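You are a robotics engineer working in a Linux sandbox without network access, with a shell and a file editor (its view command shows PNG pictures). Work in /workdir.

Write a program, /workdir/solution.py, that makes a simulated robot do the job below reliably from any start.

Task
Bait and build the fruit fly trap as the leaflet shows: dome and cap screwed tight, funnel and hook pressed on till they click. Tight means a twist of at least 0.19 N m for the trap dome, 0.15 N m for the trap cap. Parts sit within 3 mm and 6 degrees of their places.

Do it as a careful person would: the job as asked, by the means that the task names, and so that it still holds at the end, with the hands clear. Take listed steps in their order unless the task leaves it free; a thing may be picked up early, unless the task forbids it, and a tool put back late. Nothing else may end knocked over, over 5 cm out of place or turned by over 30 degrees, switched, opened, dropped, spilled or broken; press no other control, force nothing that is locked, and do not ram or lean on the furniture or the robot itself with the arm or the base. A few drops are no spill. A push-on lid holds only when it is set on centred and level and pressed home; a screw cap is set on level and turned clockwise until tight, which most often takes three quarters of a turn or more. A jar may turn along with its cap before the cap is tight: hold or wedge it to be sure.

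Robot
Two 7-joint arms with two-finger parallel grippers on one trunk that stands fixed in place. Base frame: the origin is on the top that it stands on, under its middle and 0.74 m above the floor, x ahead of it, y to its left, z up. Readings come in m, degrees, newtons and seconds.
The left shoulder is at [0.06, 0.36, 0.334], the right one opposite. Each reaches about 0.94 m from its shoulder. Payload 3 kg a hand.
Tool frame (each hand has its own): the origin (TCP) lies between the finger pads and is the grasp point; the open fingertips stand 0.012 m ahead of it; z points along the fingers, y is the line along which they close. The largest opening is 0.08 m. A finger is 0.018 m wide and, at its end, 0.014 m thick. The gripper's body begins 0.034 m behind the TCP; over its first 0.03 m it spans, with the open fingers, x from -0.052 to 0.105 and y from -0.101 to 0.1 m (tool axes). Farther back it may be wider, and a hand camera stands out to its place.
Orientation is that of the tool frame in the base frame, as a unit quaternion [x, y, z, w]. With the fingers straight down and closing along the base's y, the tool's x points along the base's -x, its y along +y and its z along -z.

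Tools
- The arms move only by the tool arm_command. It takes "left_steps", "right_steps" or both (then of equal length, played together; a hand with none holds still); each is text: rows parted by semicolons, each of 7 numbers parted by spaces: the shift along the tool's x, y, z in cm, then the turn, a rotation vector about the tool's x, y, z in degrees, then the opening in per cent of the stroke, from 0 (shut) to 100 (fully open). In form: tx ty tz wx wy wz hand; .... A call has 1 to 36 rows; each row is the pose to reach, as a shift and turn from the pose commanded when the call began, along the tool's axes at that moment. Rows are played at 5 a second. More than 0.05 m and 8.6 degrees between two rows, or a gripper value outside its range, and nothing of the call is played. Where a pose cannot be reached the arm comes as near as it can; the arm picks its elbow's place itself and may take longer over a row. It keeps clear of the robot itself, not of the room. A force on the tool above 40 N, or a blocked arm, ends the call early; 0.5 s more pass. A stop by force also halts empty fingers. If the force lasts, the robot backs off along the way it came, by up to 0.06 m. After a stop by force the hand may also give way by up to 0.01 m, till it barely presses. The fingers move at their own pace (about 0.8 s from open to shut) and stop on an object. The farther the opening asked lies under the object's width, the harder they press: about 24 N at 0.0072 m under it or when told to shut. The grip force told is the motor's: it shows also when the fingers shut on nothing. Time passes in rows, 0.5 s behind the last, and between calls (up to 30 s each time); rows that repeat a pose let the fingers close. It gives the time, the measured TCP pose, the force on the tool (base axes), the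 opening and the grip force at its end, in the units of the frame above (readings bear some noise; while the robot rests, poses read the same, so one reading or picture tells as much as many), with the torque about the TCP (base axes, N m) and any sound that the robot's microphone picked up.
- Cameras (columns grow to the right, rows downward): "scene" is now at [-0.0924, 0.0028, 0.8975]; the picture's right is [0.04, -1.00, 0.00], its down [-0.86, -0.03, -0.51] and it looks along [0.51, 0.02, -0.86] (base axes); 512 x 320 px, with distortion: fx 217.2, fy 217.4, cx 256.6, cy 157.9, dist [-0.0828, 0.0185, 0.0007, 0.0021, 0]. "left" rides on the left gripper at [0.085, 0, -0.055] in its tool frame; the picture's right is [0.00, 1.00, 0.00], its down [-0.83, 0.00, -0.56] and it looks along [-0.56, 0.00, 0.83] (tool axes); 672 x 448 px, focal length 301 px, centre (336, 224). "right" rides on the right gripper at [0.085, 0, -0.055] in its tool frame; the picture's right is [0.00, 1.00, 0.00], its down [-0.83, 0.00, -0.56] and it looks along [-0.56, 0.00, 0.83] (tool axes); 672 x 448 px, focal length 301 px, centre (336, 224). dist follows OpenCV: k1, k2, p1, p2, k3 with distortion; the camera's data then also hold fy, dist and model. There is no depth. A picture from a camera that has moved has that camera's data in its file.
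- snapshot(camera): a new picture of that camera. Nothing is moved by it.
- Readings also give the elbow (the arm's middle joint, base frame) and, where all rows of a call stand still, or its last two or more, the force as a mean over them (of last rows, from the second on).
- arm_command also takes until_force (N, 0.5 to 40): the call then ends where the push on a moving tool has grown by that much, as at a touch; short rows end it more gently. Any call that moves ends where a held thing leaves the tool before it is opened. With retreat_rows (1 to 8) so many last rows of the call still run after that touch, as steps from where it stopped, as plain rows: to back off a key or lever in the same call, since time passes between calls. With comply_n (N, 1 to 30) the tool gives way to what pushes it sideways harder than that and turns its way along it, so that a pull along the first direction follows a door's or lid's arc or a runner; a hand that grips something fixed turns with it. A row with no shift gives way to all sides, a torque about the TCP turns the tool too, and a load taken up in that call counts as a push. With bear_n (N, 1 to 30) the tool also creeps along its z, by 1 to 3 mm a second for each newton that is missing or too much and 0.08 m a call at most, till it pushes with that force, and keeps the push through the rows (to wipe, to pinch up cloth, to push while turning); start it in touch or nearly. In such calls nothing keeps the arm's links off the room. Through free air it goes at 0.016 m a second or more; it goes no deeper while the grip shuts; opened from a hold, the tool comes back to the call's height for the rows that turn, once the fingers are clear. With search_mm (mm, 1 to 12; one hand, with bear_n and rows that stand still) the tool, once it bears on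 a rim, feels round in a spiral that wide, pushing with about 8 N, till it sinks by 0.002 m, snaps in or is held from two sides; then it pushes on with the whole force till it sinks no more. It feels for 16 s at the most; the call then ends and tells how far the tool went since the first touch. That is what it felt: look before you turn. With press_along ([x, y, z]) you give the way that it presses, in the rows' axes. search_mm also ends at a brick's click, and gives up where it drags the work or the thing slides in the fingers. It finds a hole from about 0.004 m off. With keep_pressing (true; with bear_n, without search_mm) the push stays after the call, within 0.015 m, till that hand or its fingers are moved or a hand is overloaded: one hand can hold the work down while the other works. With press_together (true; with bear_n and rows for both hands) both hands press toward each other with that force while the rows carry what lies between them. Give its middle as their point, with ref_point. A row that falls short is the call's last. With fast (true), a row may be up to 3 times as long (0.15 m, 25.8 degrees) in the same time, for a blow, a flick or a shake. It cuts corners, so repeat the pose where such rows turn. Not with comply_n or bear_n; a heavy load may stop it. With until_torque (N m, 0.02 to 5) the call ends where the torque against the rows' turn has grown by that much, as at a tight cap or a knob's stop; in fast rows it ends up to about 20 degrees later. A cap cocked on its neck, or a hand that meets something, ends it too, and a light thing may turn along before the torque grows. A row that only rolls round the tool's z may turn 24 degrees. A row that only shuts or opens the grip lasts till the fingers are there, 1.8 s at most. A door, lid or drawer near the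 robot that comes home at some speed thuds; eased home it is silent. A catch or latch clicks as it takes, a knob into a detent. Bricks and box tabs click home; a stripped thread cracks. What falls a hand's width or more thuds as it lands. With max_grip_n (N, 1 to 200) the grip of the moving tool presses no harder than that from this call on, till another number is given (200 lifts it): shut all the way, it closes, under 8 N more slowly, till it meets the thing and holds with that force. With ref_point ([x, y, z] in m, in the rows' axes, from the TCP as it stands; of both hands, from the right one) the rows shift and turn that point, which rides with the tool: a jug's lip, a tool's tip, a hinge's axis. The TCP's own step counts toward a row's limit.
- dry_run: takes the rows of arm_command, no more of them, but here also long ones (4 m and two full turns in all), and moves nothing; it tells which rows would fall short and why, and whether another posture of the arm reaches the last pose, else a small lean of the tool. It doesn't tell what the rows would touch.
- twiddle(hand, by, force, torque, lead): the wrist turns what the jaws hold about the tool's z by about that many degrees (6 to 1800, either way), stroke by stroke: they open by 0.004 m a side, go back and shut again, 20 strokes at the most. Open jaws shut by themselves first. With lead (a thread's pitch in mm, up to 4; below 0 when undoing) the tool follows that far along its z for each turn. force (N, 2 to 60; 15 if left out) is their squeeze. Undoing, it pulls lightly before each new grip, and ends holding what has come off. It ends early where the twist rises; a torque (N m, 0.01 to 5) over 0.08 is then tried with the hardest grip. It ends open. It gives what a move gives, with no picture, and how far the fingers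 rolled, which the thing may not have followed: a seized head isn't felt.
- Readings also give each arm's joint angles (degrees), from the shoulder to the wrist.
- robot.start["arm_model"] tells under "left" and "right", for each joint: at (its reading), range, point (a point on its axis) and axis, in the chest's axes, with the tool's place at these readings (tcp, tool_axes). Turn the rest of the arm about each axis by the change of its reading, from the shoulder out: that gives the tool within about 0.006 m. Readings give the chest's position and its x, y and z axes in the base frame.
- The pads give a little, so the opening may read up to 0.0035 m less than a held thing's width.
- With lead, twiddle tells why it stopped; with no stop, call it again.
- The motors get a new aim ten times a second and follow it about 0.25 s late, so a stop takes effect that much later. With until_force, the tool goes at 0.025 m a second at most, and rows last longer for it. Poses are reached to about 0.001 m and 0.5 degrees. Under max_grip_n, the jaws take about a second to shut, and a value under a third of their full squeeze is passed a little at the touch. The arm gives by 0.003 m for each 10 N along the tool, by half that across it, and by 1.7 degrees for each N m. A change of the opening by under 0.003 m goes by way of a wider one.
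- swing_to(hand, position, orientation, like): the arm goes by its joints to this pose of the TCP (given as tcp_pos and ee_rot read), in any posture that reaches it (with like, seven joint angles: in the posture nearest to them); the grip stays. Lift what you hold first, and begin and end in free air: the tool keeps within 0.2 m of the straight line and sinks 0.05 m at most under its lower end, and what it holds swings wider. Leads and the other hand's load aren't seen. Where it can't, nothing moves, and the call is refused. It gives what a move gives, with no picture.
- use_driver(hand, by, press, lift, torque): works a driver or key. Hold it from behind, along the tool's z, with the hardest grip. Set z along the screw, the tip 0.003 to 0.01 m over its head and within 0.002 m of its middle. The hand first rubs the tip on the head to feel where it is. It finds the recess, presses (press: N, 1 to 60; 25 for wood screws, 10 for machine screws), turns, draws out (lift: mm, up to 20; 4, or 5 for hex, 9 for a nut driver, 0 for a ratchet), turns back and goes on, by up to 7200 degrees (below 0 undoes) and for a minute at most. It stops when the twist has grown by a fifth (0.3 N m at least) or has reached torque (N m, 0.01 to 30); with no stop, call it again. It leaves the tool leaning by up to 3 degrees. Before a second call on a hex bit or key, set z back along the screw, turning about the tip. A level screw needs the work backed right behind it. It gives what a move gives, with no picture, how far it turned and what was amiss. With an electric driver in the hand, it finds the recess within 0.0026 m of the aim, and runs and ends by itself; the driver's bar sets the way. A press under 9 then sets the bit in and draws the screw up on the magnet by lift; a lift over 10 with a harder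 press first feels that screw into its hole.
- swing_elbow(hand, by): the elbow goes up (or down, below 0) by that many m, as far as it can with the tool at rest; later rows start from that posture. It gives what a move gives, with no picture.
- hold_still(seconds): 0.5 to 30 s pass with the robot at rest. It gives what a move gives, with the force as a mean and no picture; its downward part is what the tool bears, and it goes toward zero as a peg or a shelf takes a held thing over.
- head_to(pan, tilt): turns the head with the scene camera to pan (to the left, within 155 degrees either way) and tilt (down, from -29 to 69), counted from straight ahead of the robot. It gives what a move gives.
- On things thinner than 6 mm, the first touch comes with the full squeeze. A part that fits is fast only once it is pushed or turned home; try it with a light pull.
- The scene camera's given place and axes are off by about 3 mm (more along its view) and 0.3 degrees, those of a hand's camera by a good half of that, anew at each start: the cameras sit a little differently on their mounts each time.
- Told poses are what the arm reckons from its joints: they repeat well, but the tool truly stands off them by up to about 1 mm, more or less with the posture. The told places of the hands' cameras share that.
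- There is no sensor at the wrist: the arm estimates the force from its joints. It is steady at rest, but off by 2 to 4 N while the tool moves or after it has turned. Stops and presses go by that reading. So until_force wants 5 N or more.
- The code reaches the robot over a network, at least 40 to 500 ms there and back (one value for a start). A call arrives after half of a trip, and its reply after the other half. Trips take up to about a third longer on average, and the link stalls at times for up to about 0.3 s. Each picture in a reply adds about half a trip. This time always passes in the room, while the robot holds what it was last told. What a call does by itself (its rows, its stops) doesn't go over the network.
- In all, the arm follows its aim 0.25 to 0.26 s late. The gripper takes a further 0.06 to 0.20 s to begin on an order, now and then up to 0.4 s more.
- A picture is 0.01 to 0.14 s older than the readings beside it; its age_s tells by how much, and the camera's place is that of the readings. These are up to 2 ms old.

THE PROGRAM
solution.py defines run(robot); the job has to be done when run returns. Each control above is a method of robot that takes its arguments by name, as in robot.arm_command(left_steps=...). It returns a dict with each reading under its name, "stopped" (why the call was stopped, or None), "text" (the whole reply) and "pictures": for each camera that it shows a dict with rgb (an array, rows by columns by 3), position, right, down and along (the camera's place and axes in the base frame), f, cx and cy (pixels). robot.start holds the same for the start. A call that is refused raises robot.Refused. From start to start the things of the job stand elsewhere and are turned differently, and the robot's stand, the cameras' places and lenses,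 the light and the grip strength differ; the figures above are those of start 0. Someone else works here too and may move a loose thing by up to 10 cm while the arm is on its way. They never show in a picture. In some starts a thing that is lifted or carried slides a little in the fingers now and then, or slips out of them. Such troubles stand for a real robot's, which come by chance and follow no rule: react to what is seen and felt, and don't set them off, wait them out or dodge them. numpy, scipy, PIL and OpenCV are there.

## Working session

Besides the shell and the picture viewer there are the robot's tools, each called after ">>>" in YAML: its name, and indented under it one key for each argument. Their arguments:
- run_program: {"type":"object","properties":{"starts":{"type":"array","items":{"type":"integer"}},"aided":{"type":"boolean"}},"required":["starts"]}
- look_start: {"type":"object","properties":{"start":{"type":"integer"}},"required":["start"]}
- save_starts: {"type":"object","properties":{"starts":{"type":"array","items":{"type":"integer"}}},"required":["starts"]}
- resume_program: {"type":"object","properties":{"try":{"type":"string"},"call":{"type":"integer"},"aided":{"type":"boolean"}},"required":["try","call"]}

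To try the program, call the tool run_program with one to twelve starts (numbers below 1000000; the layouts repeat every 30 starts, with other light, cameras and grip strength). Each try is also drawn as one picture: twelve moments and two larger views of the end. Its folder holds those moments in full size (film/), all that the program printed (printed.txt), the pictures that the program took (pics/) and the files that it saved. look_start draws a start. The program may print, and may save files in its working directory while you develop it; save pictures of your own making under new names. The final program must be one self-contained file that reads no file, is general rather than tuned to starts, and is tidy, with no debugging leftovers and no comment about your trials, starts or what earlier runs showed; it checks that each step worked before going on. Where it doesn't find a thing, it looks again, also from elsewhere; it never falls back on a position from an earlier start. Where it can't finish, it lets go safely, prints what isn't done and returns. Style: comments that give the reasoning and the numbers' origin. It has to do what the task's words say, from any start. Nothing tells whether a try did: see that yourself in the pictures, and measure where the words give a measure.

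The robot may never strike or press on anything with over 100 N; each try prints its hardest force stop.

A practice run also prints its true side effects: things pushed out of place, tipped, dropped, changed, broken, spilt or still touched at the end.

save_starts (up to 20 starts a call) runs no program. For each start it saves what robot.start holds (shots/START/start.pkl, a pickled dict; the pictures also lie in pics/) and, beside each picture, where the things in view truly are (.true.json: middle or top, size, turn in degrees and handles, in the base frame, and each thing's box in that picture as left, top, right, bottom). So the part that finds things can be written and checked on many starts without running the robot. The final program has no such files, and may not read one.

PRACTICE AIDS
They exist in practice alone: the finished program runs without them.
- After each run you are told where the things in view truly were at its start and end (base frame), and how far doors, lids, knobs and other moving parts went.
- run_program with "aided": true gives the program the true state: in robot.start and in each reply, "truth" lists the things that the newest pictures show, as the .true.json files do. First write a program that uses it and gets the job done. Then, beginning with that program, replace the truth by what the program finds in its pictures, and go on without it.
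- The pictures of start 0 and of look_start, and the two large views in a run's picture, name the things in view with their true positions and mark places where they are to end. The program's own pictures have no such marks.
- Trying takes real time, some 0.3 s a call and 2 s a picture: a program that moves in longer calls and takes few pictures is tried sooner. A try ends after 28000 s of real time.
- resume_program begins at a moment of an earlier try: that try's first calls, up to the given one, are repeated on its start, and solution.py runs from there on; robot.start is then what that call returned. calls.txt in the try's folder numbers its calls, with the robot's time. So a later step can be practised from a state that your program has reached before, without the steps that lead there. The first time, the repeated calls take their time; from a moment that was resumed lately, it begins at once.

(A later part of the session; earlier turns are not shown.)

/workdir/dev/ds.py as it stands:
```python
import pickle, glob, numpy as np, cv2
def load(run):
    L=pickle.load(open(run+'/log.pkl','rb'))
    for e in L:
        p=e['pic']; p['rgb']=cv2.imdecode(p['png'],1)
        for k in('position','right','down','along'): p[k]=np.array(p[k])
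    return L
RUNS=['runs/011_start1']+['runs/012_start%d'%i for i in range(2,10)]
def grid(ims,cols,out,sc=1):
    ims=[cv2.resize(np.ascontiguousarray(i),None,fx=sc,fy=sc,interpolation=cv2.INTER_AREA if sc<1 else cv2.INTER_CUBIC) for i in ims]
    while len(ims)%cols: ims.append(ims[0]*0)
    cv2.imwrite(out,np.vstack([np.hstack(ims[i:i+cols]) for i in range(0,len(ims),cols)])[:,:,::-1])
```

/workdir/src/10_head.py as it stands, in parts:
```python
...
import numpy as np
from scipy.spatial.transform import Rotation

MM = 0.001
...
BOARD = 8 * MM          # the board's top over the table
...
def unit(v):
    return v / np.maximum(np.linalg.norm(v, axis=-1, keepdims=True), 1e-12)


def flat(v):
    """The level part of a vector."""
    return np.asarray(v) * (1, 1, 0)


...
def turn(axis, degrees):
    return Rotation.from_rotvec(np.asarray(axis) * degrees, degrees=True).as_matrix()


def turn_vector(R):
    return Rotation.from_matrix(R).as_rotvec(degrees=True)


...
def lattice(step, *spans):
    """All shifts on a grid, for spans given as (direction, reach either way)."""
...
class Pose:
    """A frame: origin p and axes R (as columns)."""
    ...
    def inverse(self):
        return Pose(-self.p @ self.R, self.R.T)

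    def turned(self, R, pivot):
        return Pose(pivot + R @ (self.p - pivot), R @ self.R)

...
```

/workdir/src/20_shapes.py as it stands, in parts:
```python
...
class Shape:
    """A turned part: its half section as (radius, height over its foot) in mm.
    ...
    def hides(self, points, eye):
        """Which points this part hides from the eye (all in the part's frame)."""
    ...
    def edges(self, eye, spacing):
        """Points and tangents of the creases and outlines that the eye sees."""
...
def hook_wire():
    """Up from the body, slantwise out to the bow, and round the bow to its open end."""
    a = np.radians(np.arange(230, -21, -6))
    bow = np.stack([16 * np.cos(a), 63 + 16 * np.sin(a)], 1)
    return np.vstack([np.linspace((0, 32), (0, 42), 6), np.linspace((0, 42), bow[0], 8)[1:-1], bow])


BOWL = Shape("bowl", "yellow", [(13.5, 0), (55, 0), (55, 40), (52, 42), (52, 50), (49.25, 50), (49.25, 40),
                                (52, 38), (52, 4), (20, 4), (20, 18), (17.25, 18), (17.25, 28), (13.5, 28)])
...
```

```bash
cd /workdir && cat > src/30_vision.py <<'EOF'


# ------------------------------------------------------------------ vision

# The hand camera's given place in the tool frame; its axes are right, down and along.
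MOUNT = Pose((0.085, 0, -0.0546), np.transpose([(0, 1, 0), (-0.8267, 0, -0.5627), (-0.5627, 0, 0.8267)]))

# A finger's cross sections, as its own camera shows them: (z, inner y, outer y) in mm, with y
# counted outward from the pad's face. It is 18 to 21 mm wide.
FINGER = np.array([(12, 0, 14), (-4, 0, 16), (-5, 7, 18), (-20, 13, 26), (-40, 13, 27)]) * MM
FINGER_HALF_WIDTH = 10 * MM


def ramp(values, low, high):
    return np.clip((values - low) / (high - low), 0, 1)


def blur(image, sigma):
    return cv2.GaussianBlur(image, (0, 0), sigma)


def sample(image, pixels):
    """Bilinear samples at pixel places (..., 2); a pixel's middle is at +0.5."""
    grid = (pixels - 0.5).astype(np.float32).reshape(-1, pixels.shape[-2], 2)
    values = np.concatenate([cv2.remap(image, grid[i:i + 30000], None, cv2.INTER_LINEAR,
                                       borderMode=cv2.BORDER_REPLICATE) for i in range(0, len(grid), 30000)])
    return values.reshape(pixels.shape[:-1] + image.shape[2:])


@dataclass
class Drawing:
    """The edges that a part would show in one picture."""
    points: np.ndarray      # in the base frame
    normals: np.ndarray     # in the picture; outward on the outline
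    outline: np.ndarray     # which points border on the background
    share: float            # how much of the part is in view


class View:
    """One picture of a hand camera, with the place it was taken from."""

    def __init__(self, picture, tool, mount, gap):
        self.tool, self.camera = tool, tool @ mount
        self.focal, self.centre = picture["f"], np.array([picture["cx"], picture["cy"]])
        self.rgb = np.asarray(picture["rgb"], np.float32)
        self.size = self.rgb.shape[:2]
        # In logarithms an edge is as strong in shade as in light; the offset calms the grain of black.
        self.log = np.log(self.rgb + 20)
        self.maps = {}
        mask = np.zeros(self.size, np.uint8)
        for side in (-1, 1):
            for pair in zip(FINGER, FINGER[1:]):
                corners = [(x, side * (gap / 2 + y), z) for z, *ys in pair for y in ys
                           for x in (-FINGER_HALF_WIDTH, FINGER_HALF_WIDTH)]
                self.fill(mask, tool(corners))
        mask[[0, -1]] = mask[:, [0, -1]] = 1
        self.free = 1 - cv2.dilate(mask, np.ones((7, 7), np.uint8)).astype(np.float32)

    def project(self, points):
        local = self.camera.local(points)
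        return self.centre + self.focal * local[..., :2] / np.maximum(local[..., 2:], 0.01)

    def pixel(self, point):
        """How much one pixel spans at that point."""
        return max(self.camera.local(point)[2], 0.03) / self.focal

    def sees(self, points):
        return sample(self.free, self.project(np.atleast_2d(points))) > 0.5

    def fill(self, mask, points):
        corners = np.round((self.project(points) - 0.5) * 8).astype(np.int32)
        cv2.fillConvexPoly(mask, cv2.convexHull(corners), 1, shift=3)

    def silhouette(self, shape, pose):
        mask = np.zeros(self.size, np.uint8)
        rings = pose(shape.corners[:24 * len(shape.section)]).reshape(-1, 24, 3)
        for pair in zip(rings, np.roll(rings, -1, 0)):
            self.fill(mask, np.vstack(pair))
        if len(shape.wire):
            line = np.round((self.project(pose(shape.wire)) - 0.5) * 8).astype(np.int32)
            width = max(1, int(2 * shape.WIRE / self.pixel(pose(shape.wire.mean(0)))))
            cv2.polylines(mask, [line], False, 1, width, shift=3)
        return mask

    def draw(self, shape, pose, others=()):
        """The part's edges, without those behind the fingers or the others (shape, pose)."""
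        eye = self.camera.p
        points, tangents = shape.edges(pose.local(eye), 3 * self.pixel(pose(shape.middle)))
        points, tangents = pose(points), tangents @ pose.R.T
        seen = self.sees(points)
        for other, place in others:
            seen &= ~other.hides(place.local(points), place.local(eye))
        pixels = self.project(points)
        normals = unit(self.project(points + 1e-4 * tangents) - pixels)[:, ::-1] * (1, -1)
        mask = self.silhouette(shape, pose) * 255
        lean = (sample(mask, pixels - 1.5 * normals).astype(int) - sample(mask, pixels + 1.5 * normals)) / 255
        normals[lean < 0] *= -1
        return Drawing(points[seen], normals[seen], np.abs(lean[seen]) > 0.6, seen.mean())

    def slopes(self, sigma):
        """Products of the colour slopes (xx, xy, yy), scaled so that a step reads as its height."""
        if sigma not in self.maps:
            smooth = blur(self.log, sigma) * 2.5 * np.hypot(sigma, 0.8)
            dx, dy = (cv2.Scharr(smooth.astype(np.float32), -1, *d, scale=1 / 32) for d in ((1, 0), (0, 1)))
            self.maps[sigma] = np.dstack([(dx * dx).mean(2), (dx * dy).mean(2), (dy * dy).mean(2)])
        return self.maps[sigma]

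    def contrast(self, pixels, normals, sigma):
        """The step across edges with these normals; edges that run another way count for nothing."""
        xx, xy, yy = np.moveaxis(sample(self.slopes(sigma), pixels), -1, 0)
        nx, ny = np.moveaxis(normals.astype(np.float32), -1, 0)
        across = nx * nx * xx + 2 * nx * ny * xy + ny * ny * yy
        return np.sqrt(np.maximum(across - 2 * (xx + yy - across), 0))

    def pull(self, drawing, reach):
        """For each drawn point: how far along its normal the nearest real edge is, and how sure."""
        offsets = np.arange(-2.5 * reach - 1, 2.5 * reach + 1.01, 0.25)
        normals = drawing.normals[:, None]
        steps = self.contrast(self.project(drawing.points)[:, None] + offsets[:, None] * normals, normals, 0.6)
        steps = cv2.GaussianBlur(steps, (9, 1), 1.5)
        crest = (steps >= np.roll(steps, 1, 1)) & (steps > np.roll(steps, -1, 1))
        crest[:, [0, -1]] = False
        votes = crest * edginess(steps) * np.exp(-0.5 * (offsets / reach) ** 2)
        return offsets[votes.argmax(1)], votes.max(1)

    def leverage(self, drawing, motions):
        """Pixels by which each drawn point moves along its normal for one unit of each motion."""
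        pixels = self.project(drawing.points)
        return np.stack([((self.project(m(0.1)(drawing.points)) - pixels) * drawing.normals).sum(1) / 0.1
                         for m in motions], 1)


def edginess(contrast):
    """0 to 1; the board's own mottle makes steps of up to about 0.05, a part's edge 0.15 and more."""
    return contrast ** 2 / (contrast ** 2 + 0.1 ** 2)


def slide(direction):
    """A way that a pose may change, counted in mm."""
    return lambda amount: Pose(direction * amount * MM)


def swivel(axis, pivot):
    """A way that a pose may change, counted in degrees."""
    return lambda amount: Pose().turned(turn(axis, amount), pivot)


def moved(pose, motions, amounts):
    for motion, amount in zip(motions, amounts):
        pose = motion(amount) @ pose
    return pose


def solve(leverage, offsets, weights, damping=0.3):
    weighted = leverage.T * weights
    return np.linalg.solve(weighted @ leverage + damping * np.eye(len(weighted)), weighted @ offsets)


LEVEL = (slide(X), slide(Y))


def refine(views, shape, pose, motions=LEVEL, others=()):
    """Draw the part's edges onto the pictures' own, by the motions allowed."""
    for reach in (2, 1.5, 1, 1, 0.8, 0.8):
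        drawn = [(view, view.draw(shape, pose, others)) for view in views]
        rows = [(view.leverage(d, motions), *view.pull(d, reach)) for view, d in drawn if len(d.points)]
        if not rows:
            break
        pose = moved(pose, motions, solve(*map(np.concatenate, zip(*rows))))
    return pose


def calibrate(views, shape, poses):
    """Where the camera truly sits on its hand, and where the part stands.

    The views go round the part, so an error of the mount turns with the hand and the part's place
    does not. Each view keeps the edges of its own fit; the mount is then moved till all agree.
    """
    seen = []
    for view, pose in zip(views, poses):
        drawing = view.draw(shape, pose)
        offsets, weights = view.pull(drawing, 1)
        edge = view.project(drawing.points) + offsets[:, None] * drawing.normals
        seen.append((view, pose.local(drawing.points), drawing.normals, edge, np.sqrt(weights)))
    start = np.mean([pose.p for pose in poses], 0) * (1, 1, 0) + BOARD * Z

    def settle(v):
        return MOUNT @ Pose(v[:3] * MM, turn(v[3:6], 1)), Pose(start + (v[6] * X + v[7] * Y) * MM)

    def misfit(v):
        mount, place = settle(v)
        parts = [v[:3] / 1.5, v[3:6] / 0.1]     # the mount is known to about 2 mm and 0.2 degrees
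        for view, points, normals, edge, weights in seen:
            view.camera = view.tool @ mount
            parts.append(weights * ((view.project(place(points)) - edge) * normals).sum(1) / 3)
        return np.concatenate(parts)

    best = least_squares(misfit, np.zeros(8), diff_step=None, x_scale=1).x
    misfit(best)
    return settle(best)
EOF
sed -i 's/^from scipy.spatial.transform import Rotation/from scipy.optimize import least_squares\nfrom scipy.spatial.transform import Rotation/' src/10_head.py
cat > dev/lib.py <<'EOF'
import sys,glob,time,os; sys.path.insert(0,'/workdir/dev')
from ds import *
for f in sorted(glob.glob('/workdir/src/[1-8]*.py')): exec(compile(open(f).read(),f,'exec'))
np.set_printoptions(precision=2,suppress=True,linewidth=170)
def tool_of(e): 
    h=e['hand']; rd=e['read']; return Pose(rd[h+'_tcp_pos'],Rotation.from_quat(rd[h+'_ee_rot']).as_matrix())
def cam_of(p):
    return Pose(p['position'],Rotation.from_matrix(np.array([p['right'],p['down'],p['along']]).T).as_matrix())
def view_of(e,mount=MOUNT,src='tcp'):
    T=tool_of(e) if src=='tcp' else cam_of(e['pic'])@MOUNT.inverse()
    return View(e['pic'],T,mount,e['read'][e['hand']+'_finger_gap'])
def overlay(v,items,sc=3,pad=12,gam=0.65,size=None,others=()):
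    ds=[v.draw(s,p,others) for s,p in items]; px=np.vstack([v.project(p(s.corners)) for s,p in items])
    c=(px.min(0)+px.max(0))/2; r=(px.max(0)-px.min(0)).max()/2+pad
    if size: sc=size/(2*r)
    n=size or int(2*r*sc)
    A=np.array([[sc,0,n/2-sc*c[0]+(sc-1)/2],[0,sc,n/2-sc*c[1]+(sc-1)/2]])
    im=cv2.warpAffine((255*(v.rgb/255.)**gam).astype(np.uint8),A,(n,n),flags=cv2.INTER_CUBIC)
    for d in ds:
        for q,o in zip(v.project(d.points),d.outline):
            q=(q-c)*sc+n/2; cv2.circle(im,(int(q[0]),int(q[1])),1,(255,0,255) if o else (0,255,255),-1)
    return im[::-1,::-1].copy()
EOF
cat > dev/v2.py <<'EOF'
from lib import *
ims=[]
for r in RUNS:
    L=load(r)
    for h in('left','right'):
      out=[]
      for src in('tcp','cam'):
        E=[e for e in L if e['tag']=='calib' and e['hand']==h]; V=[view_of(e,src=src) for e in E]
        P=[]
        for v in V:
            p=Pose((.345,.04,.008))
            for k in range(2): p=refine([v],BOWL,p,(*LEVEL,slide(Z)))
            P.append(p)
        m,b=calibrate(V,BOWL,P)
        res=np.array([(refine([v],BOWL,b).p-b.p)[:2]*1000 for v in V])
        out+=[src,(m.p-MOUNT.p)*1000,turn_vector(MOUNT.R.T@m.R),(b.p[:2]-(.345,.04))*1000,round(res.std(),2)]
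      print(r[-1],h[0],*out)
      if len(ims)<2: ims.append(overlay(V[-1],[(BOWL,b)],size=900))
grid(ims,2,'/tmp/a.png')
EOF
time python dev/v2.py
```

```text
1 l tcp [-1.01  0.14 -0.22] [0.01 0.1  0.07] [-0.48 -0.64] 0.59 cam [-1.5   0.    0.42] [0.11 0.05 0.03] [-0.79 -0.53] 0.34
1 r tcp [-0.21 -0.12  1.8 ] [0.22 0.03 0.02] [-0.12  0.49] 0.09 cam [-0.27 -0.28  1.72] [0.19 0.06 0.04] [-0.38  0.94] 0.16
2 l tcp [ 1.46  0.89 -1.72] [0.1  0.09 0.05] [-0.07  0.02] 0.08 cam [ 1.06 -0.33 -0.85] [0.03 0.07 0.04] [-0.34 -0.4 ] 0.47
2 r tcp [ 0.93 -0.09  1.47] [0.13 0.02 0.02] [ 0.05 -0.14] 0.08 cam [ 0.78 -0.11  1.01] [ 0.12 -0.01 -0.01] [ 0.63 -0.42] 0.07
3 l tcp [-1.27  0.51 -1.76] [ 0.19 -0.   -0.01] [0.04 0.64] 0.22 cam [-1.32  0.59 -1.69] [ 0.23 -0.1  -0.06] [-0.73  0.27] 0.27
3 r tcp [-0.38 -0.02  2.05] [0.14 0.09 0.06] [ 0.62 -0.13] 0.13 cam [-0.4   0.38  1.79] [ 0.12 -0.01 -0.01] [ 0.18 -0.63] 0.06
4 l tcp [-0.03 -1.6   1.14] [ 0.11 -0.09 -0.05] [-0.16  0.27] 0.09 cam [-1.53 -0.73  1.24] [0.1  0.02 0.02] [-0.08 -0.86] 0.36
4 r tcp [-0.55 -0.8  -2.19] [ 0.08 -0.04 -0.02] [-0.38  0.42] 0.07 cam [ 0.24 -0.42 -2.45] [-0.11 -0.16 -0.1 ] [0.5  0.34] 0.41
5 l tcp [ 0.36 -0.52 -2.07] [ 0.07 -0.02 -0.01] [0.63 0.28] 0.04 cam [ 0.22 -0.56 -1.88] [0.1  0.03 0.02] [0.1  1.16] 0.04
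5 r tcp [ 0.53 -0.53 -2.14] [-0.03  0.04  0.03] [-0.01 -0.42] 0.13 cam [ 0.22 -0.37 -2.67] [0.1  0.01 0.01] [-0.51  0.12] 0.09
6 l tcp [ 1.88 -0.42 -3.92] [ 0.05 -0.03 -0.01] [ 0.01 -0.24] 0.06 cam [ 0.16 -0.32 -2.41] [ 0.1  -0.06 -0.04] [ 0.53 -0.38] 0.66
6 r tcp [ 0.42 -0.84  0.32] [ 0.1  -0.01  0.  ] [-0.17  0.5 ] 0.05 cam [ 0.56 -0.91  0.47] [-0.08  0.18  0.11] [0.4  0.74] 0.28
7 l tcp [-0.12  1.22  1.31] [0.11 0.02 0.  ] [0.81 0.2 ] 0.05 cam [-0.21  1.07  1.34] [0.17 0.06 0.03] [-0.03 -0.32] 0.09
7 r tcp [-1.4   0.19  2.23] [0.11 0.03 0.02] [-0.38  0.34] 0.11 cam [-1.64  0.18  1.75] [0.19 0.02 0.01] [-0.31 -0.36] 0.08
8 l tcp [ 0.69 -0.03 -0.72] [0.01 0.02 0.01] [ 0.06 -0.07] 0.11 cam [ 0.19 -1.12 -0.99] [-0.    0.03  0.02] [-0.87 -0.07] 0.24
8 r tcp [-0.66  0.49 -0.92] [ 0.1  0.  -0. ] [ 0.18 -0.7 ] 0.07 cam [-0.67  0.51 -1.58] [ 0.12  0.02 -0.  ] [ 0.41 -0.63] 0.39
9 l tcp [-0.31  0.84  3.49] [ 0.02 -0.02 -0.01] [ 0.1  -0.17] 0.12 cam [-0.39  0.81  3.73] [ 0.04 -0.   -0.01] [-0.11  0.55] 0.07
9 r tcp [-0.1   0.4  -1.33] [ 0.09 -0.1  -0.06] [0.1  0.49] 0.14 cam [-0.2   0.28 -1.52] [ 0.09 -0.03 -0.02] [-0.16  0.63] 0.06
real	0m37.234s
user	0m40.877s
sys	0m0.388s
```

View /tmp/a.png

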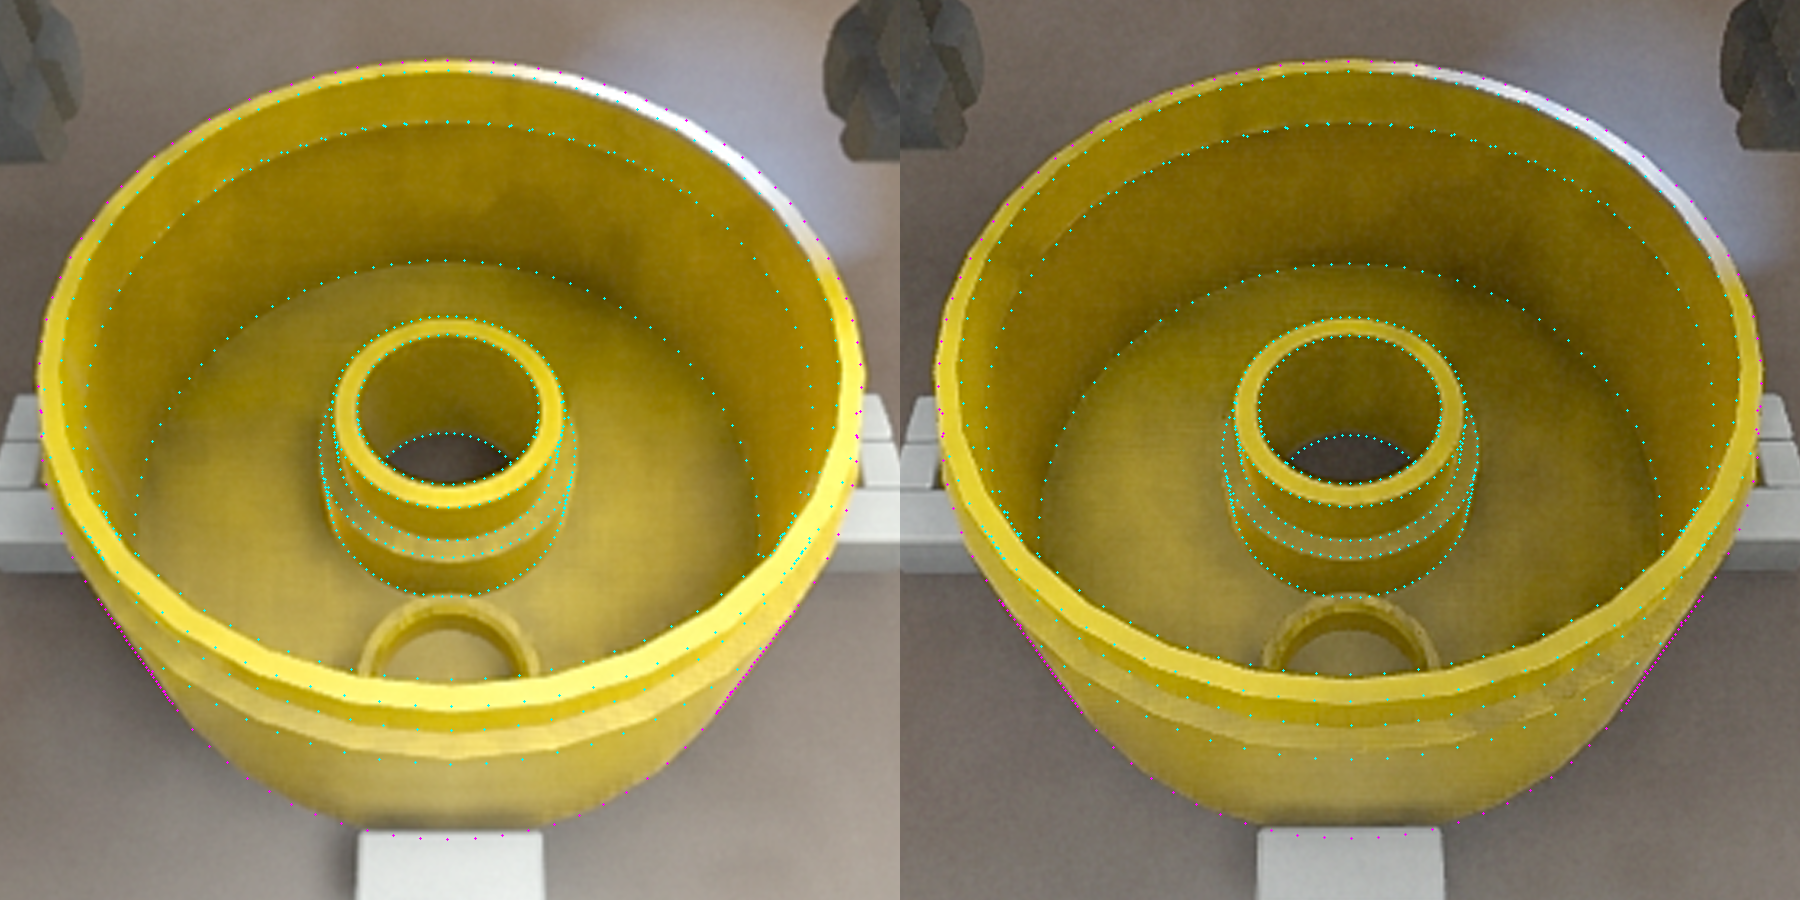

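```bash
cd /workdir && cat >> dev/lib.py <<'EOF'
SH=dict(bowl=BOWL,funnel=FUNNEL,tablet=TABLET,dome=DOME,basket=BASKET,stick=STICK,cap=CAP,hook=HOOK)
def mounts(r,L):
    f=r+'/mounts.pkl'
    if not os.path.exists(f):
        M={}
        for h in('left','right'):
            E=[e for e in L if e['tag']=='calib' and e['hand']==h]; V=[view_of(e) for e in E]; P=[]
            for v in V:
                p=Pose((.345,.04,.008))
                for k in range(3): p=refine([v],BOWL,p,(*LEVEL,slide(Z)))
                P.append(p)
            m,b=calibrate(V,BOWL,P); m,b=calibrate(V,BOWL,[refine([v],BOWL,b) for v in V]); M[h]=(m.p,m.R)
        pickle.dump(M,open(f,'wb'))
    return {h:Pose(*m) for h,m in pickle.load(open(f,'rb')).items()}
def true_pose(e,n):
    t=e['truth'][n]; return Pose((*t['centre'][:2],t['foot_top_z'][0]),turn(Z,t['yaw']+180))
EOF
cat > dev/v3.py <<'EOF'
from lib import *
r=RUNS[5]; L=load(r); M=mounts(r,L); ims=[]
for n in sys.argv[1:]:
    for tag in ('over','at','lifted'):
        e=[e for e in L if e['tag']==n+' '+tag][-1]; v=view_of(e,M[e['hand']]); p0=true_pose(e,n)
        p=refine([v],SH[n],p0); print(n,tag,(p.p-p0.p)*1000)
        ims.append(overlay(v,[(SH[n],p)],size=560,pad=6))
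grid(ims,3,'/tmp/a.png')
EOF
python dev/v3.py dome basket cap
```

```text
dome over [ 0.24 -0.53  0.  ]
dome at [ 0.45 -0.34  0.  ]
dome lifted [1.04 0.28 0.  ]
basket over [-0.31 -0.34  0.  ]
basket at [-0.37 -0.17  0.  ]
basket lifted [0.46 0.19 0.  ]
cap over [-0.39 -0.8   0.  ]
cap at [-0.3  -0.15  0.  ]
cap lifted [-0.33  0.43  0.  ]
```

View /tmp/a.png

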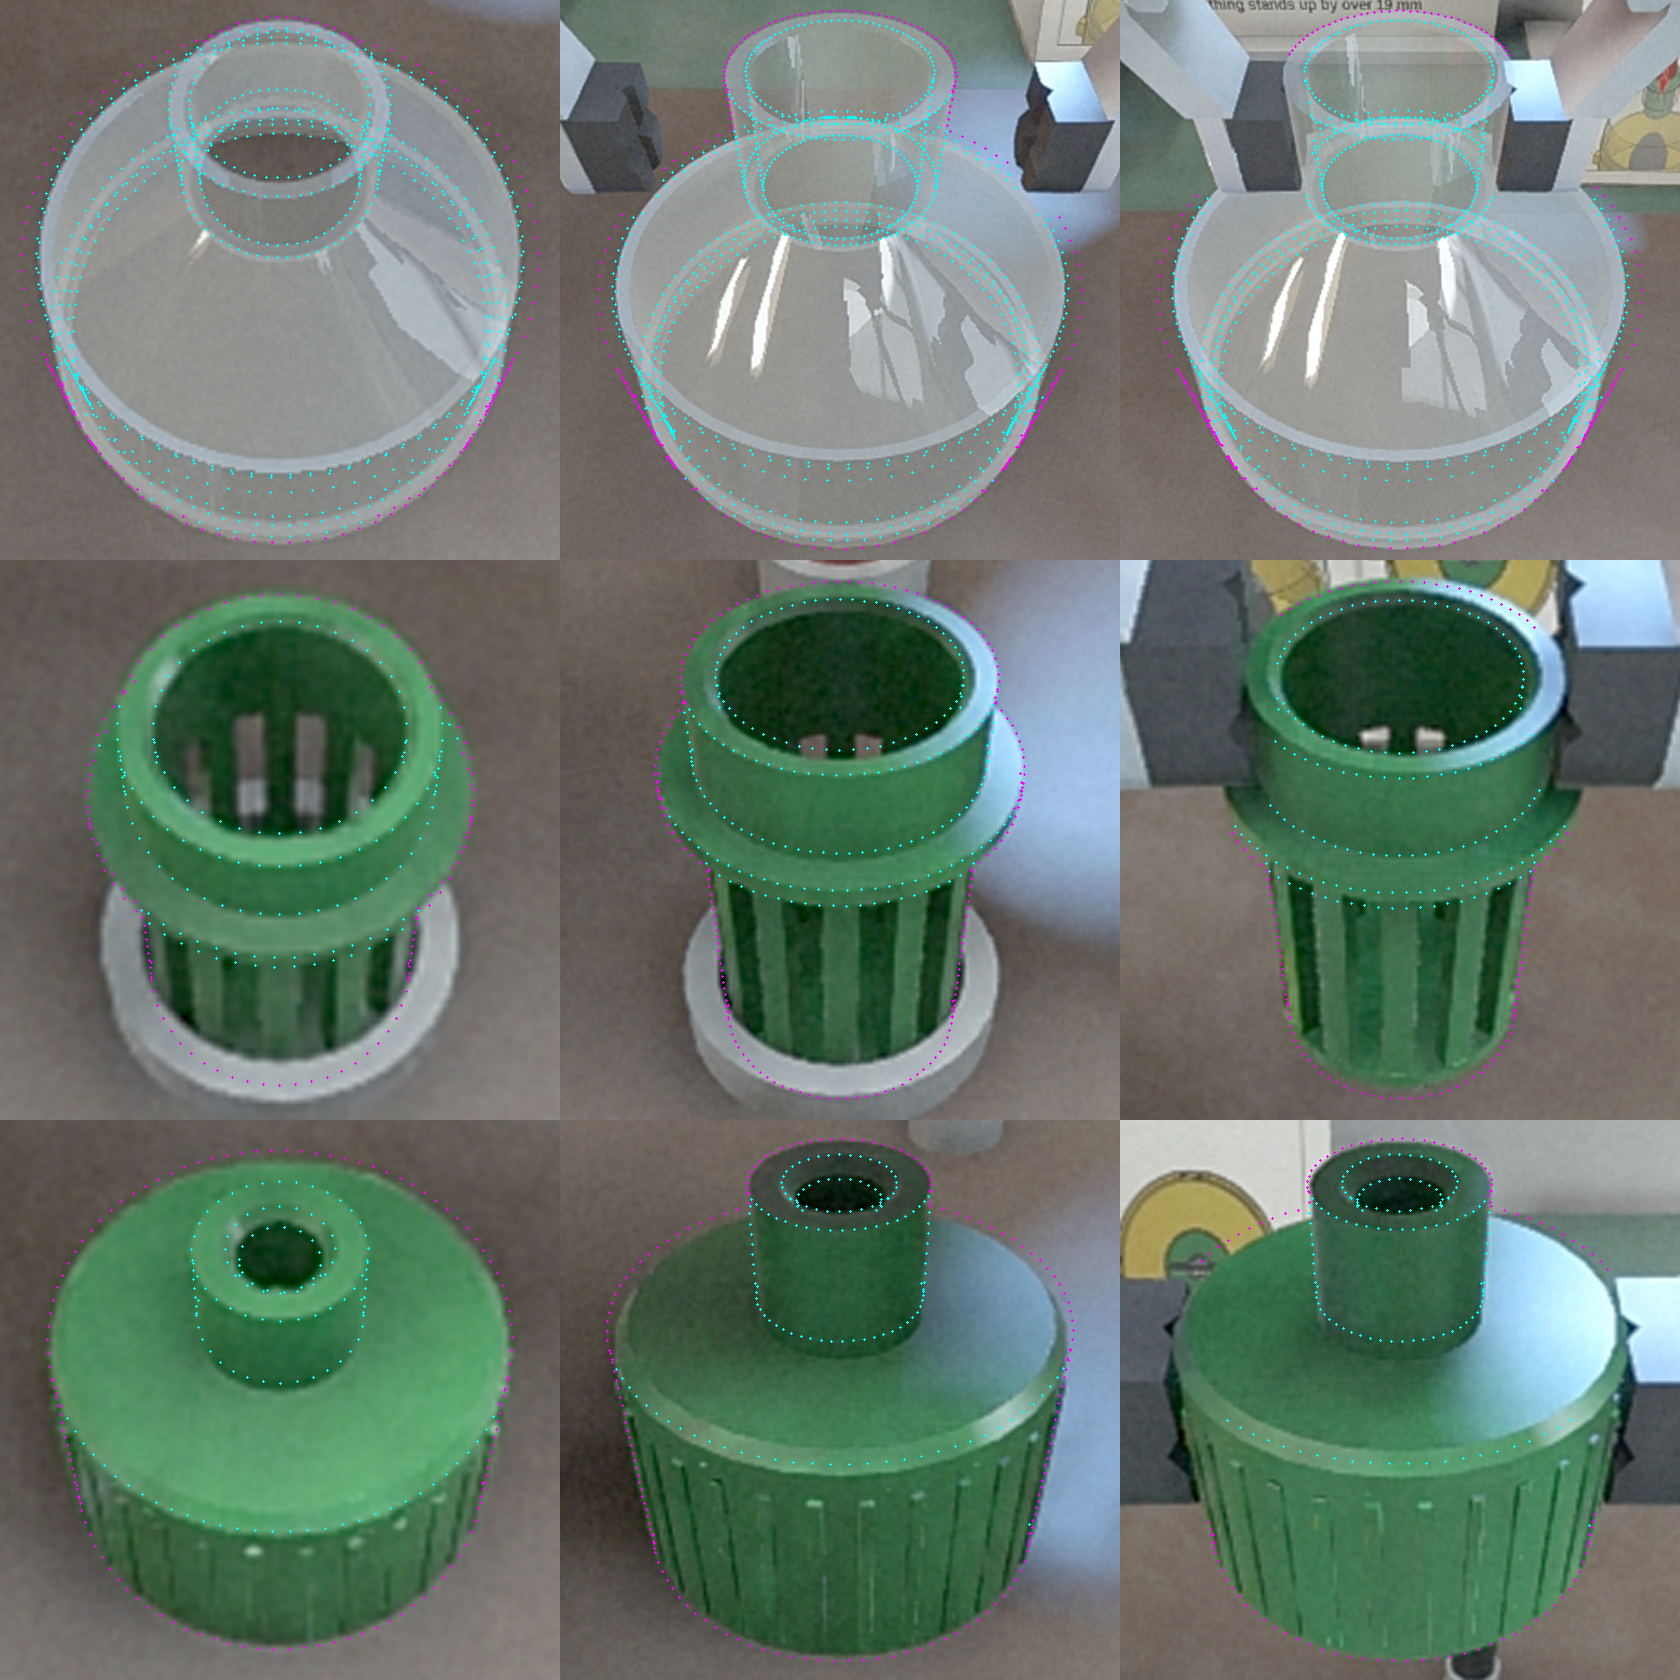

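```bash
cd /workdir && python - <<'EOF'
import re
s=open('src/20_shapes.py').read()
s=s[:s.index('BOWL = Shape')]+'''BOWL = Shape("bowl", "yellow", [(13.5, 0), (54.7, 0), (54.7, 42), (52, 42), (52, 50), (49.25, 50), (49.25, 40),
                                (51.7, 40), (51.7, 4), (20, 4), (20, 18), (17.25, 18), (17.25, 28), (13.5, 28)])
FUNNEL = Shape("funnel", "black", [(17.5, 0), (20.4, 0), (20.4, 12), (11, 36), (7.5, 36), (17.5, 12)])
TABLET = Shape("tablet", "speckled", [(0, 0), (9, 0), (9, 18), (0, 18)])
DOME = Shape("dome", "clear", [(52.5, 0), (55.7, 0), (55.7, 10), (51.7, 10), (51.7, 44), (49, 44), (19, 64), (19, 88),
                               (15.5, 88), (15.5, 64)])
BASKET = Shape("basket", "green", [(0, 0), (14, 0.5), (14.5, 38), (18.5, 38), (18.5, 40), (14.6, 40),
                                   (14.6, 50), (12.3, 50), (11.2, 49), (11.2, 4), (0, 4)])
STICK = Shape("stick", "red", [(0, 0), (10.3, 0), (10.3, 45), (0, 45)])
CAP = Shape("cap", "green", [(19.5, 0), (22.3, 0), (22.3, 24.5), (21, 26), (8, 26), (8, 38), (5, 38), (3.75, 36.5),
                             (3.75, 23), (19.5, 23)])
HOOK = Shape("hook", "black", [(0, 0), (3.5, 0), (3.5, 10), (6.75, 10), (6.75, 29), (3, 32), (0, 32)], hook_wire())
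'''
open('src/20_shapes.py','w').write(s)
EOF
cat > dev/tune.py <<'EOF'
from lib import *
names=sys.argv[1:]; data={n:[] for n in names}
for r in RUNS[1:9:2]+[RUNS[8]]:
    L=load(r); M=mounts(r,L)
    for n in names:
        tags=['calib'] if n=='bowl' else [n+' '+t for t in('over','at','lifted')]
        for tag in tags:
            E=[e for e in L if e['tag']==tag]
            for e in (E[1::2] if n=='bowl' else E[-1:]):
                if e['truth'][n]['tilt']<2: data[n].append([view_of(e,M[e['hand']]),true_pose(e,n),tag])
for n in names:
    s=SH[n]; sec=s.section.copy()
    for it in range(4):
        A={i:[] for i in range(len(sec))}
        for d in data[n]:
            v,p,tag=d; p=d[1]=refine([v],s,p); dr=v.draw(s,p); o,w=v.pull(dr,1); loc=p.local(dr.points); rad=np.hypot(loc[:,0],loc[:,1]); px=v.project(dr.points)
            J=np.stack([((v.project(dr.points+q*1e-4)-px)*dr.normals).sum(1)*10 for q in(unit(flat(dr.points-p.p)),Z)],1)
            for i,(r_,z_) in enumerate(sec):
                if n in('basket','stick','hook') and z_<.012 and 'lifted' not in tag: continue
                k=(abs(rad-r_)<1e-6)&(abs(loc[:,2]-z_)<1e-6)
                A[i].append((J[k],o[k],w[k]))
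        info=[]
        for i in A:
            J,o,w=map(np.concatenate,zip(*A[i]))
            if len(o): sec[i]+=solve(J,o,w,20)*MM
            info.append((round(sec[i,0]*1000,1).item(),round(sec[i,1]*1000,1).item(),len(o),round(float(w.mean()),2) if len(o) else 0))
        s=Shape(n,s.colour,sec*1000,s.wire[:,::2]*1000)
    print(n,info)
EOF
time python dev/tune.py bowl funnel tablet dome basket stick cap hook; python dev/v3.py hook stick >/dev/null
```

```text
bowl [(13.8, 0.2, 382, 0.68), (54.7, 1.5, 564, 0.72), (54.5, 41.8, 860, 0.59), (52.0, 42.6, 606, 0.65), (52.1, 50.0, 1717, 0.82), (49.4, 49.7, 1748, 0.85), (49.4, 39.8, 1267, 0.43), (51.7, 40.0, 0, 0), (51.7, 3.6, 1059, 0.43), (20.2, 4.1, 772, 0.64), (20.4, 17.7, 1126, 0.68), (16.7, 17.7, 660, 0.64), (17.0, 28.0, 1393, 0.88), (13.6, 28.1, 1113, 0.9)]
funnel [(18.4, 0.6, 45, 0.52), (20.2, 0.0, 611, 0.84), (20.2, 13.3, 733, 0.43), (10.8, 35.7, 825, 0.64), (7.7, 35.8, 610, 0.92), (17.6, 12.0, 94, 0.09)]
tablet [(0.0, 0.0, 0, 0), (8.8, 0.9, 374, 0.42), (8.9, 17.6, 577, 0.58), (0.0, 18.0, 0, 0)]
dome [(52.5, 1.4, 1350, 0.33), (55.8, 0.3, 1350, 0.36), (55.9, 8.6, 1350, 0.45), (52.8, 8.8, 1350, 0.4), (50.8, 43.8, 1231, 0.67), (48.8, 45.1, 1231, 0.3), (18.9, 64.1, 1164, 0.23), (18.9, 87.6, 1080, 0.56), (16.1, 87.7, 1030, 0.35), (15.3, 64.2, 1051, 0.4)]
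basket [(0.0, 0.0, 0, 0), (13.9, 0.6, 194, 0.5), (14.5, 38.0, 0, 0), (18.3, 38.1, 624, 0.55), (18.3, 40.0, 674, 0.55), (14.5, 39.9, 479, 0.6), (14.7, 49.9, 905, 0.7), (12.3, 50.0, 820, 0.58), (11.4, 49.0, 802, 0.75), (11.2, 4.0, 0, 0), (0.0, 4.0, 0, 0)]
stick [(0.0, 0.0, 0, 0), (10.4, 0.0, 125, 0.69), (10.3, 44.9, 592, 0.54), (0.0, 45.0, 0, 0)]
cap [(19.5, 0.0, 0, 0), (22.5, 0.7, 632, 0.69), (22.4, 24.5, 1050, 0.69), (20.7, 25.9, 1055, 0.53), (7.7, 25.8, 390, 0.62), (7.9, 37.7, 652, 0.63), (5.1, 37.8, 430, 0.55), (3.7, 36.8, 324, 0.71), (3.8, 23.0, 0, 0), (19.5, 23.0, 0, 0)]
hook [(0.0, 0.0, 0, 0), (3.4, -0.1, 48, 0.63), (3.5, 10.0, 0, 0), (6.8, 9.9, 99, 0.76), (7.0, 28.8, 461, 0.66), (2.8, 31.8, 188, 0.3), (0.0, 32.0, 0, 0)]
real	0m30.405s
user	0m30.274s
sys	0m2.014s
```

View /tmp/a.png

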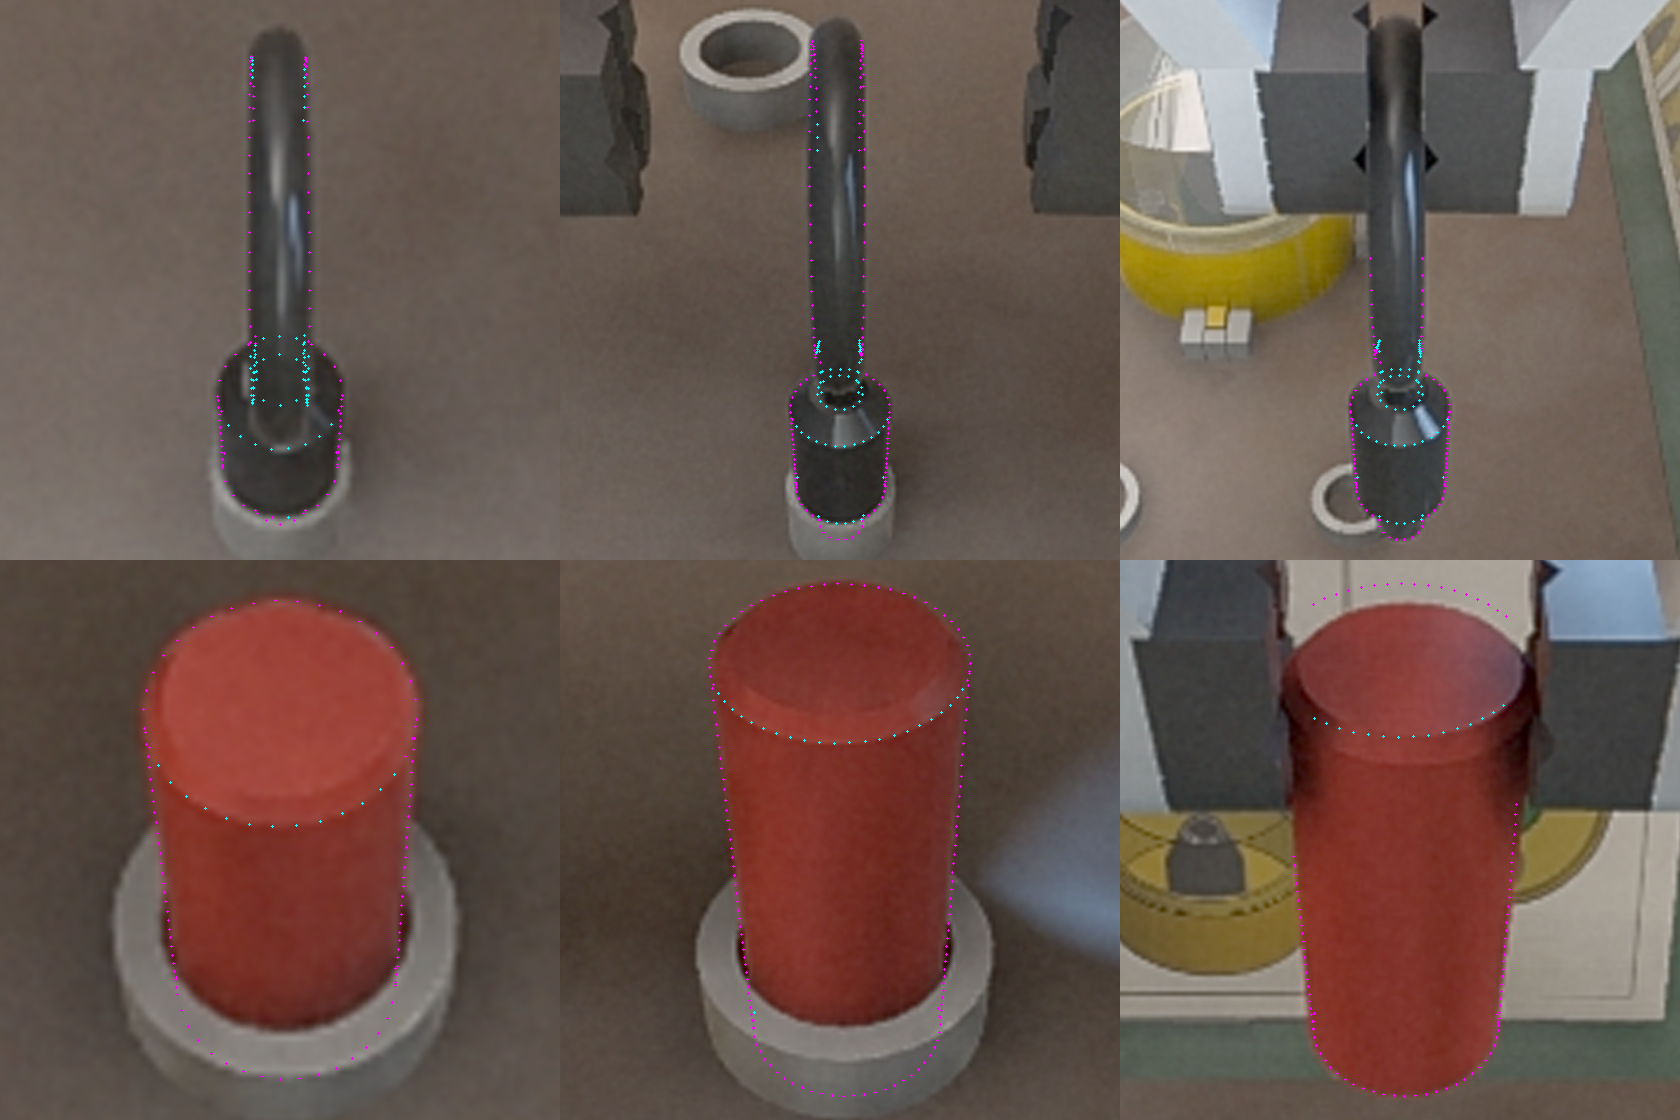

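```bash
cd /workdir && python - <<'EOF'
s=open('src/20_shapes.py').read()
s=s[:s.index('BOWL = Shape')]+'''# The sections are measured from close pictures of the parts.
BOWL = Shape("bowl", "yellow", [
    (13.7, 0), (54.5, 0), (54.5, 42), (52, 42), (52, 50), (49.4, 50), (49.4, 40), (51.7, 40), (51.7, 4),
    (20.3, 4), (20.3, 18), (16.9, 18), (16.9, 28), (13.7, 28)])
FUNNEL = Shape("funnel", "black", [(17.5, 0), (20.2, 0), (20.2, 13.4), (10.8, 36), (7.7, 36), (17.5, 12)])
TABLET = Shape("tablet", "speckled", [(0, 0), (8, 0), (8.9, 1), (8.9, 17), (8, 18), (0, 18)])
DOME = Shape("dome", "clear", [
    (52.6, 0), (55.8, 0), (55.8, 8.7), (51.5, 8.7), (51.2, 44), (18.9, 64), (18.9, 88), (15.7, 88), (15.5, 64)])
BASKET = Shape("basket", "green", [
    (0, 0), (13.3, 0), (14.4, 1.5), (14.4, 38), (18.3, 38), (18.3, 40), (14.6, 40), (14.6, 50), (12.3, 50),
    (11.3, 49), (11.3, 4), (0, 4)])
STICK = Shape("stick", "red", [(0, 0), (9, 0), (10.4, 1.4), (10.4, 43.6), (9, 45), (0, 45)])
CAP = Shape("cap", "green", [
    (19.5, 0), (22.3, 0), (22.4, 24.5), (20.7, 26), (7.8, 26), (7.8, 38), (5.1, 38), (3.7, 36.8), (3.7, 23),
    (19.5, 23)])
HOOK = Shape("hook", "black", [(0, 0), (3.4, 0), (3.4, 10), (6.9, 10), (6.9, 29), (3, 32), (0, 32)], hook_wire())
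'''
open('src/20_shapes.py','w').write(s)
EOF
rm runs/*/mounts.pkl; python dev/tune.py dome stick tablet
cat > dev/v4.py <<'EOF'
from lib import *
S={}
for r in RUNS:
    L=load(r); M=mounts(r,L)
    for e in L:
        tag=e['tag']
        if not(tag=='survey' or tag.endswith((' over',' at',' lifted'))): continue
        v=view_of(e,M[e['hand']]); lg=np.log(blur(v.rgb,1)+8); lum=np.log(v.rgb.mean(2)+8)
        F=np.dstack([lg[...,1]-lg[...,0],lg[...,1]-lg[...,2],blur(v.rgb,1).mean(2),blur(v.rgb,1).mean(2)/np.median(v.rgb.mean(2))])
        for n in (SH if tag=='survey' else [tag.split()[0]]):
            if n not in e['truth']: continue
            m=(cv2.erode(v.silhouette(SH[n],true_pose(e,n)),np.ones((3,3)))*v.free)>0
            if m.sum()>30: S.setdefault(n+(' sv' if tag=='survey' else ''),[]).append(np.percentile(F[m],[20,80],axis=0))
        for nm,P in(('board',lattice(.01,(X,.17),(Y,.44))+(.345,.04,.008)),('table',lattice(.01,(X,.17),(Y,.04))+(.345,-.48,0))):
            P=P[v.sees(P)]
            if len(P)>50: S.setdefault(nm,[]).append(np.percentile(sample(F,v.project(P)),[25,75],axis=0))
for n in sorted(S):
    a=np.array(S[n]); print(n.ljust(10),'lo',np.percentile(a[:,0],3,axis=0),'med',np.median(a.mean(1),0),'hi',np.percentile(a[:,1],97,axis=0))
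EOF
python dev/v4.py
```

```text
dome [(52.5, 1.4, 1350, 0.32), (55.8, 0.6, 1350, 0.36), (55.9, 8.5, 1350, 0.45), (52.6, 8.8, 1350, 0.29), (50.8, 43.7, 1232, 0.68), (18.9, 64.0, 1164, 0.23), (18.9, 87.5, 1081, 0.57), (16.1, 87.6, 1034, 0.36), (15.3, 64.1, 1051, 0.4)]
stick [(0.0, 0.0, 0, 0), (9.7, 0.5, 84, 0.81), (10.3, 1.6, 124, 0.85), (10.5, 43.6, 604, 0.7), (8.9, 44.9, 536, 0.57), (0.0, 45.0, 0, 0)]
tablet [(0.0, 0.0, 0, 0), (8.5, 0.4, 253, 0.48), (9.0, 1.7, 372, 0.53), (9.0, 16.9, 580, 0.66), (8.3, 17.9, 543, 0.46), (0.0, 18.0, 0, 0)]
basket     lo [ 0.41  0.32 10.25  0.13] med [ 0.7   0.53 37.13  0.37] hi [ 0.93  0.71 83.75  0.76]
basket sv  lo [ 0.18  0.17 34.68  0.38] med [ 0.43  0.33 79.2   0.8 ] hi [  0.65   0.46 130.39   1.26]
board      lo [-0.21 -0.   39.79  0.57] med [-0.1   0.09 77.42  0.92] hi [  0.03   0.18 126.09   1.39]
bowl sv    lo [-0.37  0.88 52.97  0.57] med [-0.23  1.76 82.84  0.96] hi [ -0.13   2.53 133.78   1.37]
cap        lo [ 0.3   0.15 22.5   0.29] med [ 0.65  0.45 55.66  0.54] hi [  0.86   0.67 109.74   0.98]
cap sv     lo [  0.12   0.13 116.18   1.25] med [  0.23   0.2  153.92   1.58] hi [  0.3    0.28 194.96   1.84]
dome       lo [-0.05 -0.05 81.67  1.13] med [  0.04   0.02 121.05   1.47] hi [  0.1    0.11 148.53   1.93]
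dome sv    lo [-0.04 -0.06 88.44  1.26] med [  0.04  -0.   126.35   1.41] hi [  0.09   0.08 154.91   1.7 ]
funnel     lo [-0.09 -0.1  12.49  0.22] med [ 0.02 -0.02 22.55  0.33] hi [ 0.09  0.1  39.66  0.58]
funnel sv  lo [-0.08 -0.08 23.43  0.29] med [ 0.01 -0.01 59.57  0.69] hi [  0.06   0.06 118.96   1.21]
hook       lo [-0.06 -0.07 18.04  0.28] med [ 0.03  0.01 36.43  0.41] hi [ 0.12  0.07 53.49  0.63]
hook sv    lo [-0.09 -0.02 25.91  0.3 ] med [ 0.    0.02 42.69  0.42] hi [ 0.05  0.08 65.35  0.59]
stick      lo [-1.19  0.04 33.38  0.39] med [-1.03  0.15 46.64  0.64] hi [-0.93  0.24 83.28  1.01]
stick sv   lo [-1.07  0.08 44.27  0.52] med [-0.94  0.14 77.05  0.78] hi [ -0.76   0.2  116.69   1.08]
table      lo [ 0.13  0.07 68.95  0.87] med [  0.23   0.15 109.82   1.05] hi [  0.28   0.2  155.38   1.35]
tablet     lo [-0.23  0.03 40.16  0.57] med [-0.12  0.17 84.41  1.03] hi [ -0.03   0.27 154.25   1.7 ]
tablet sv  lo [-0.2   0.09 82.08  0.91] med [ -0.11   0.15 129.5    1.44] hi [ -0.06   0.22 184.58   1.87]
```

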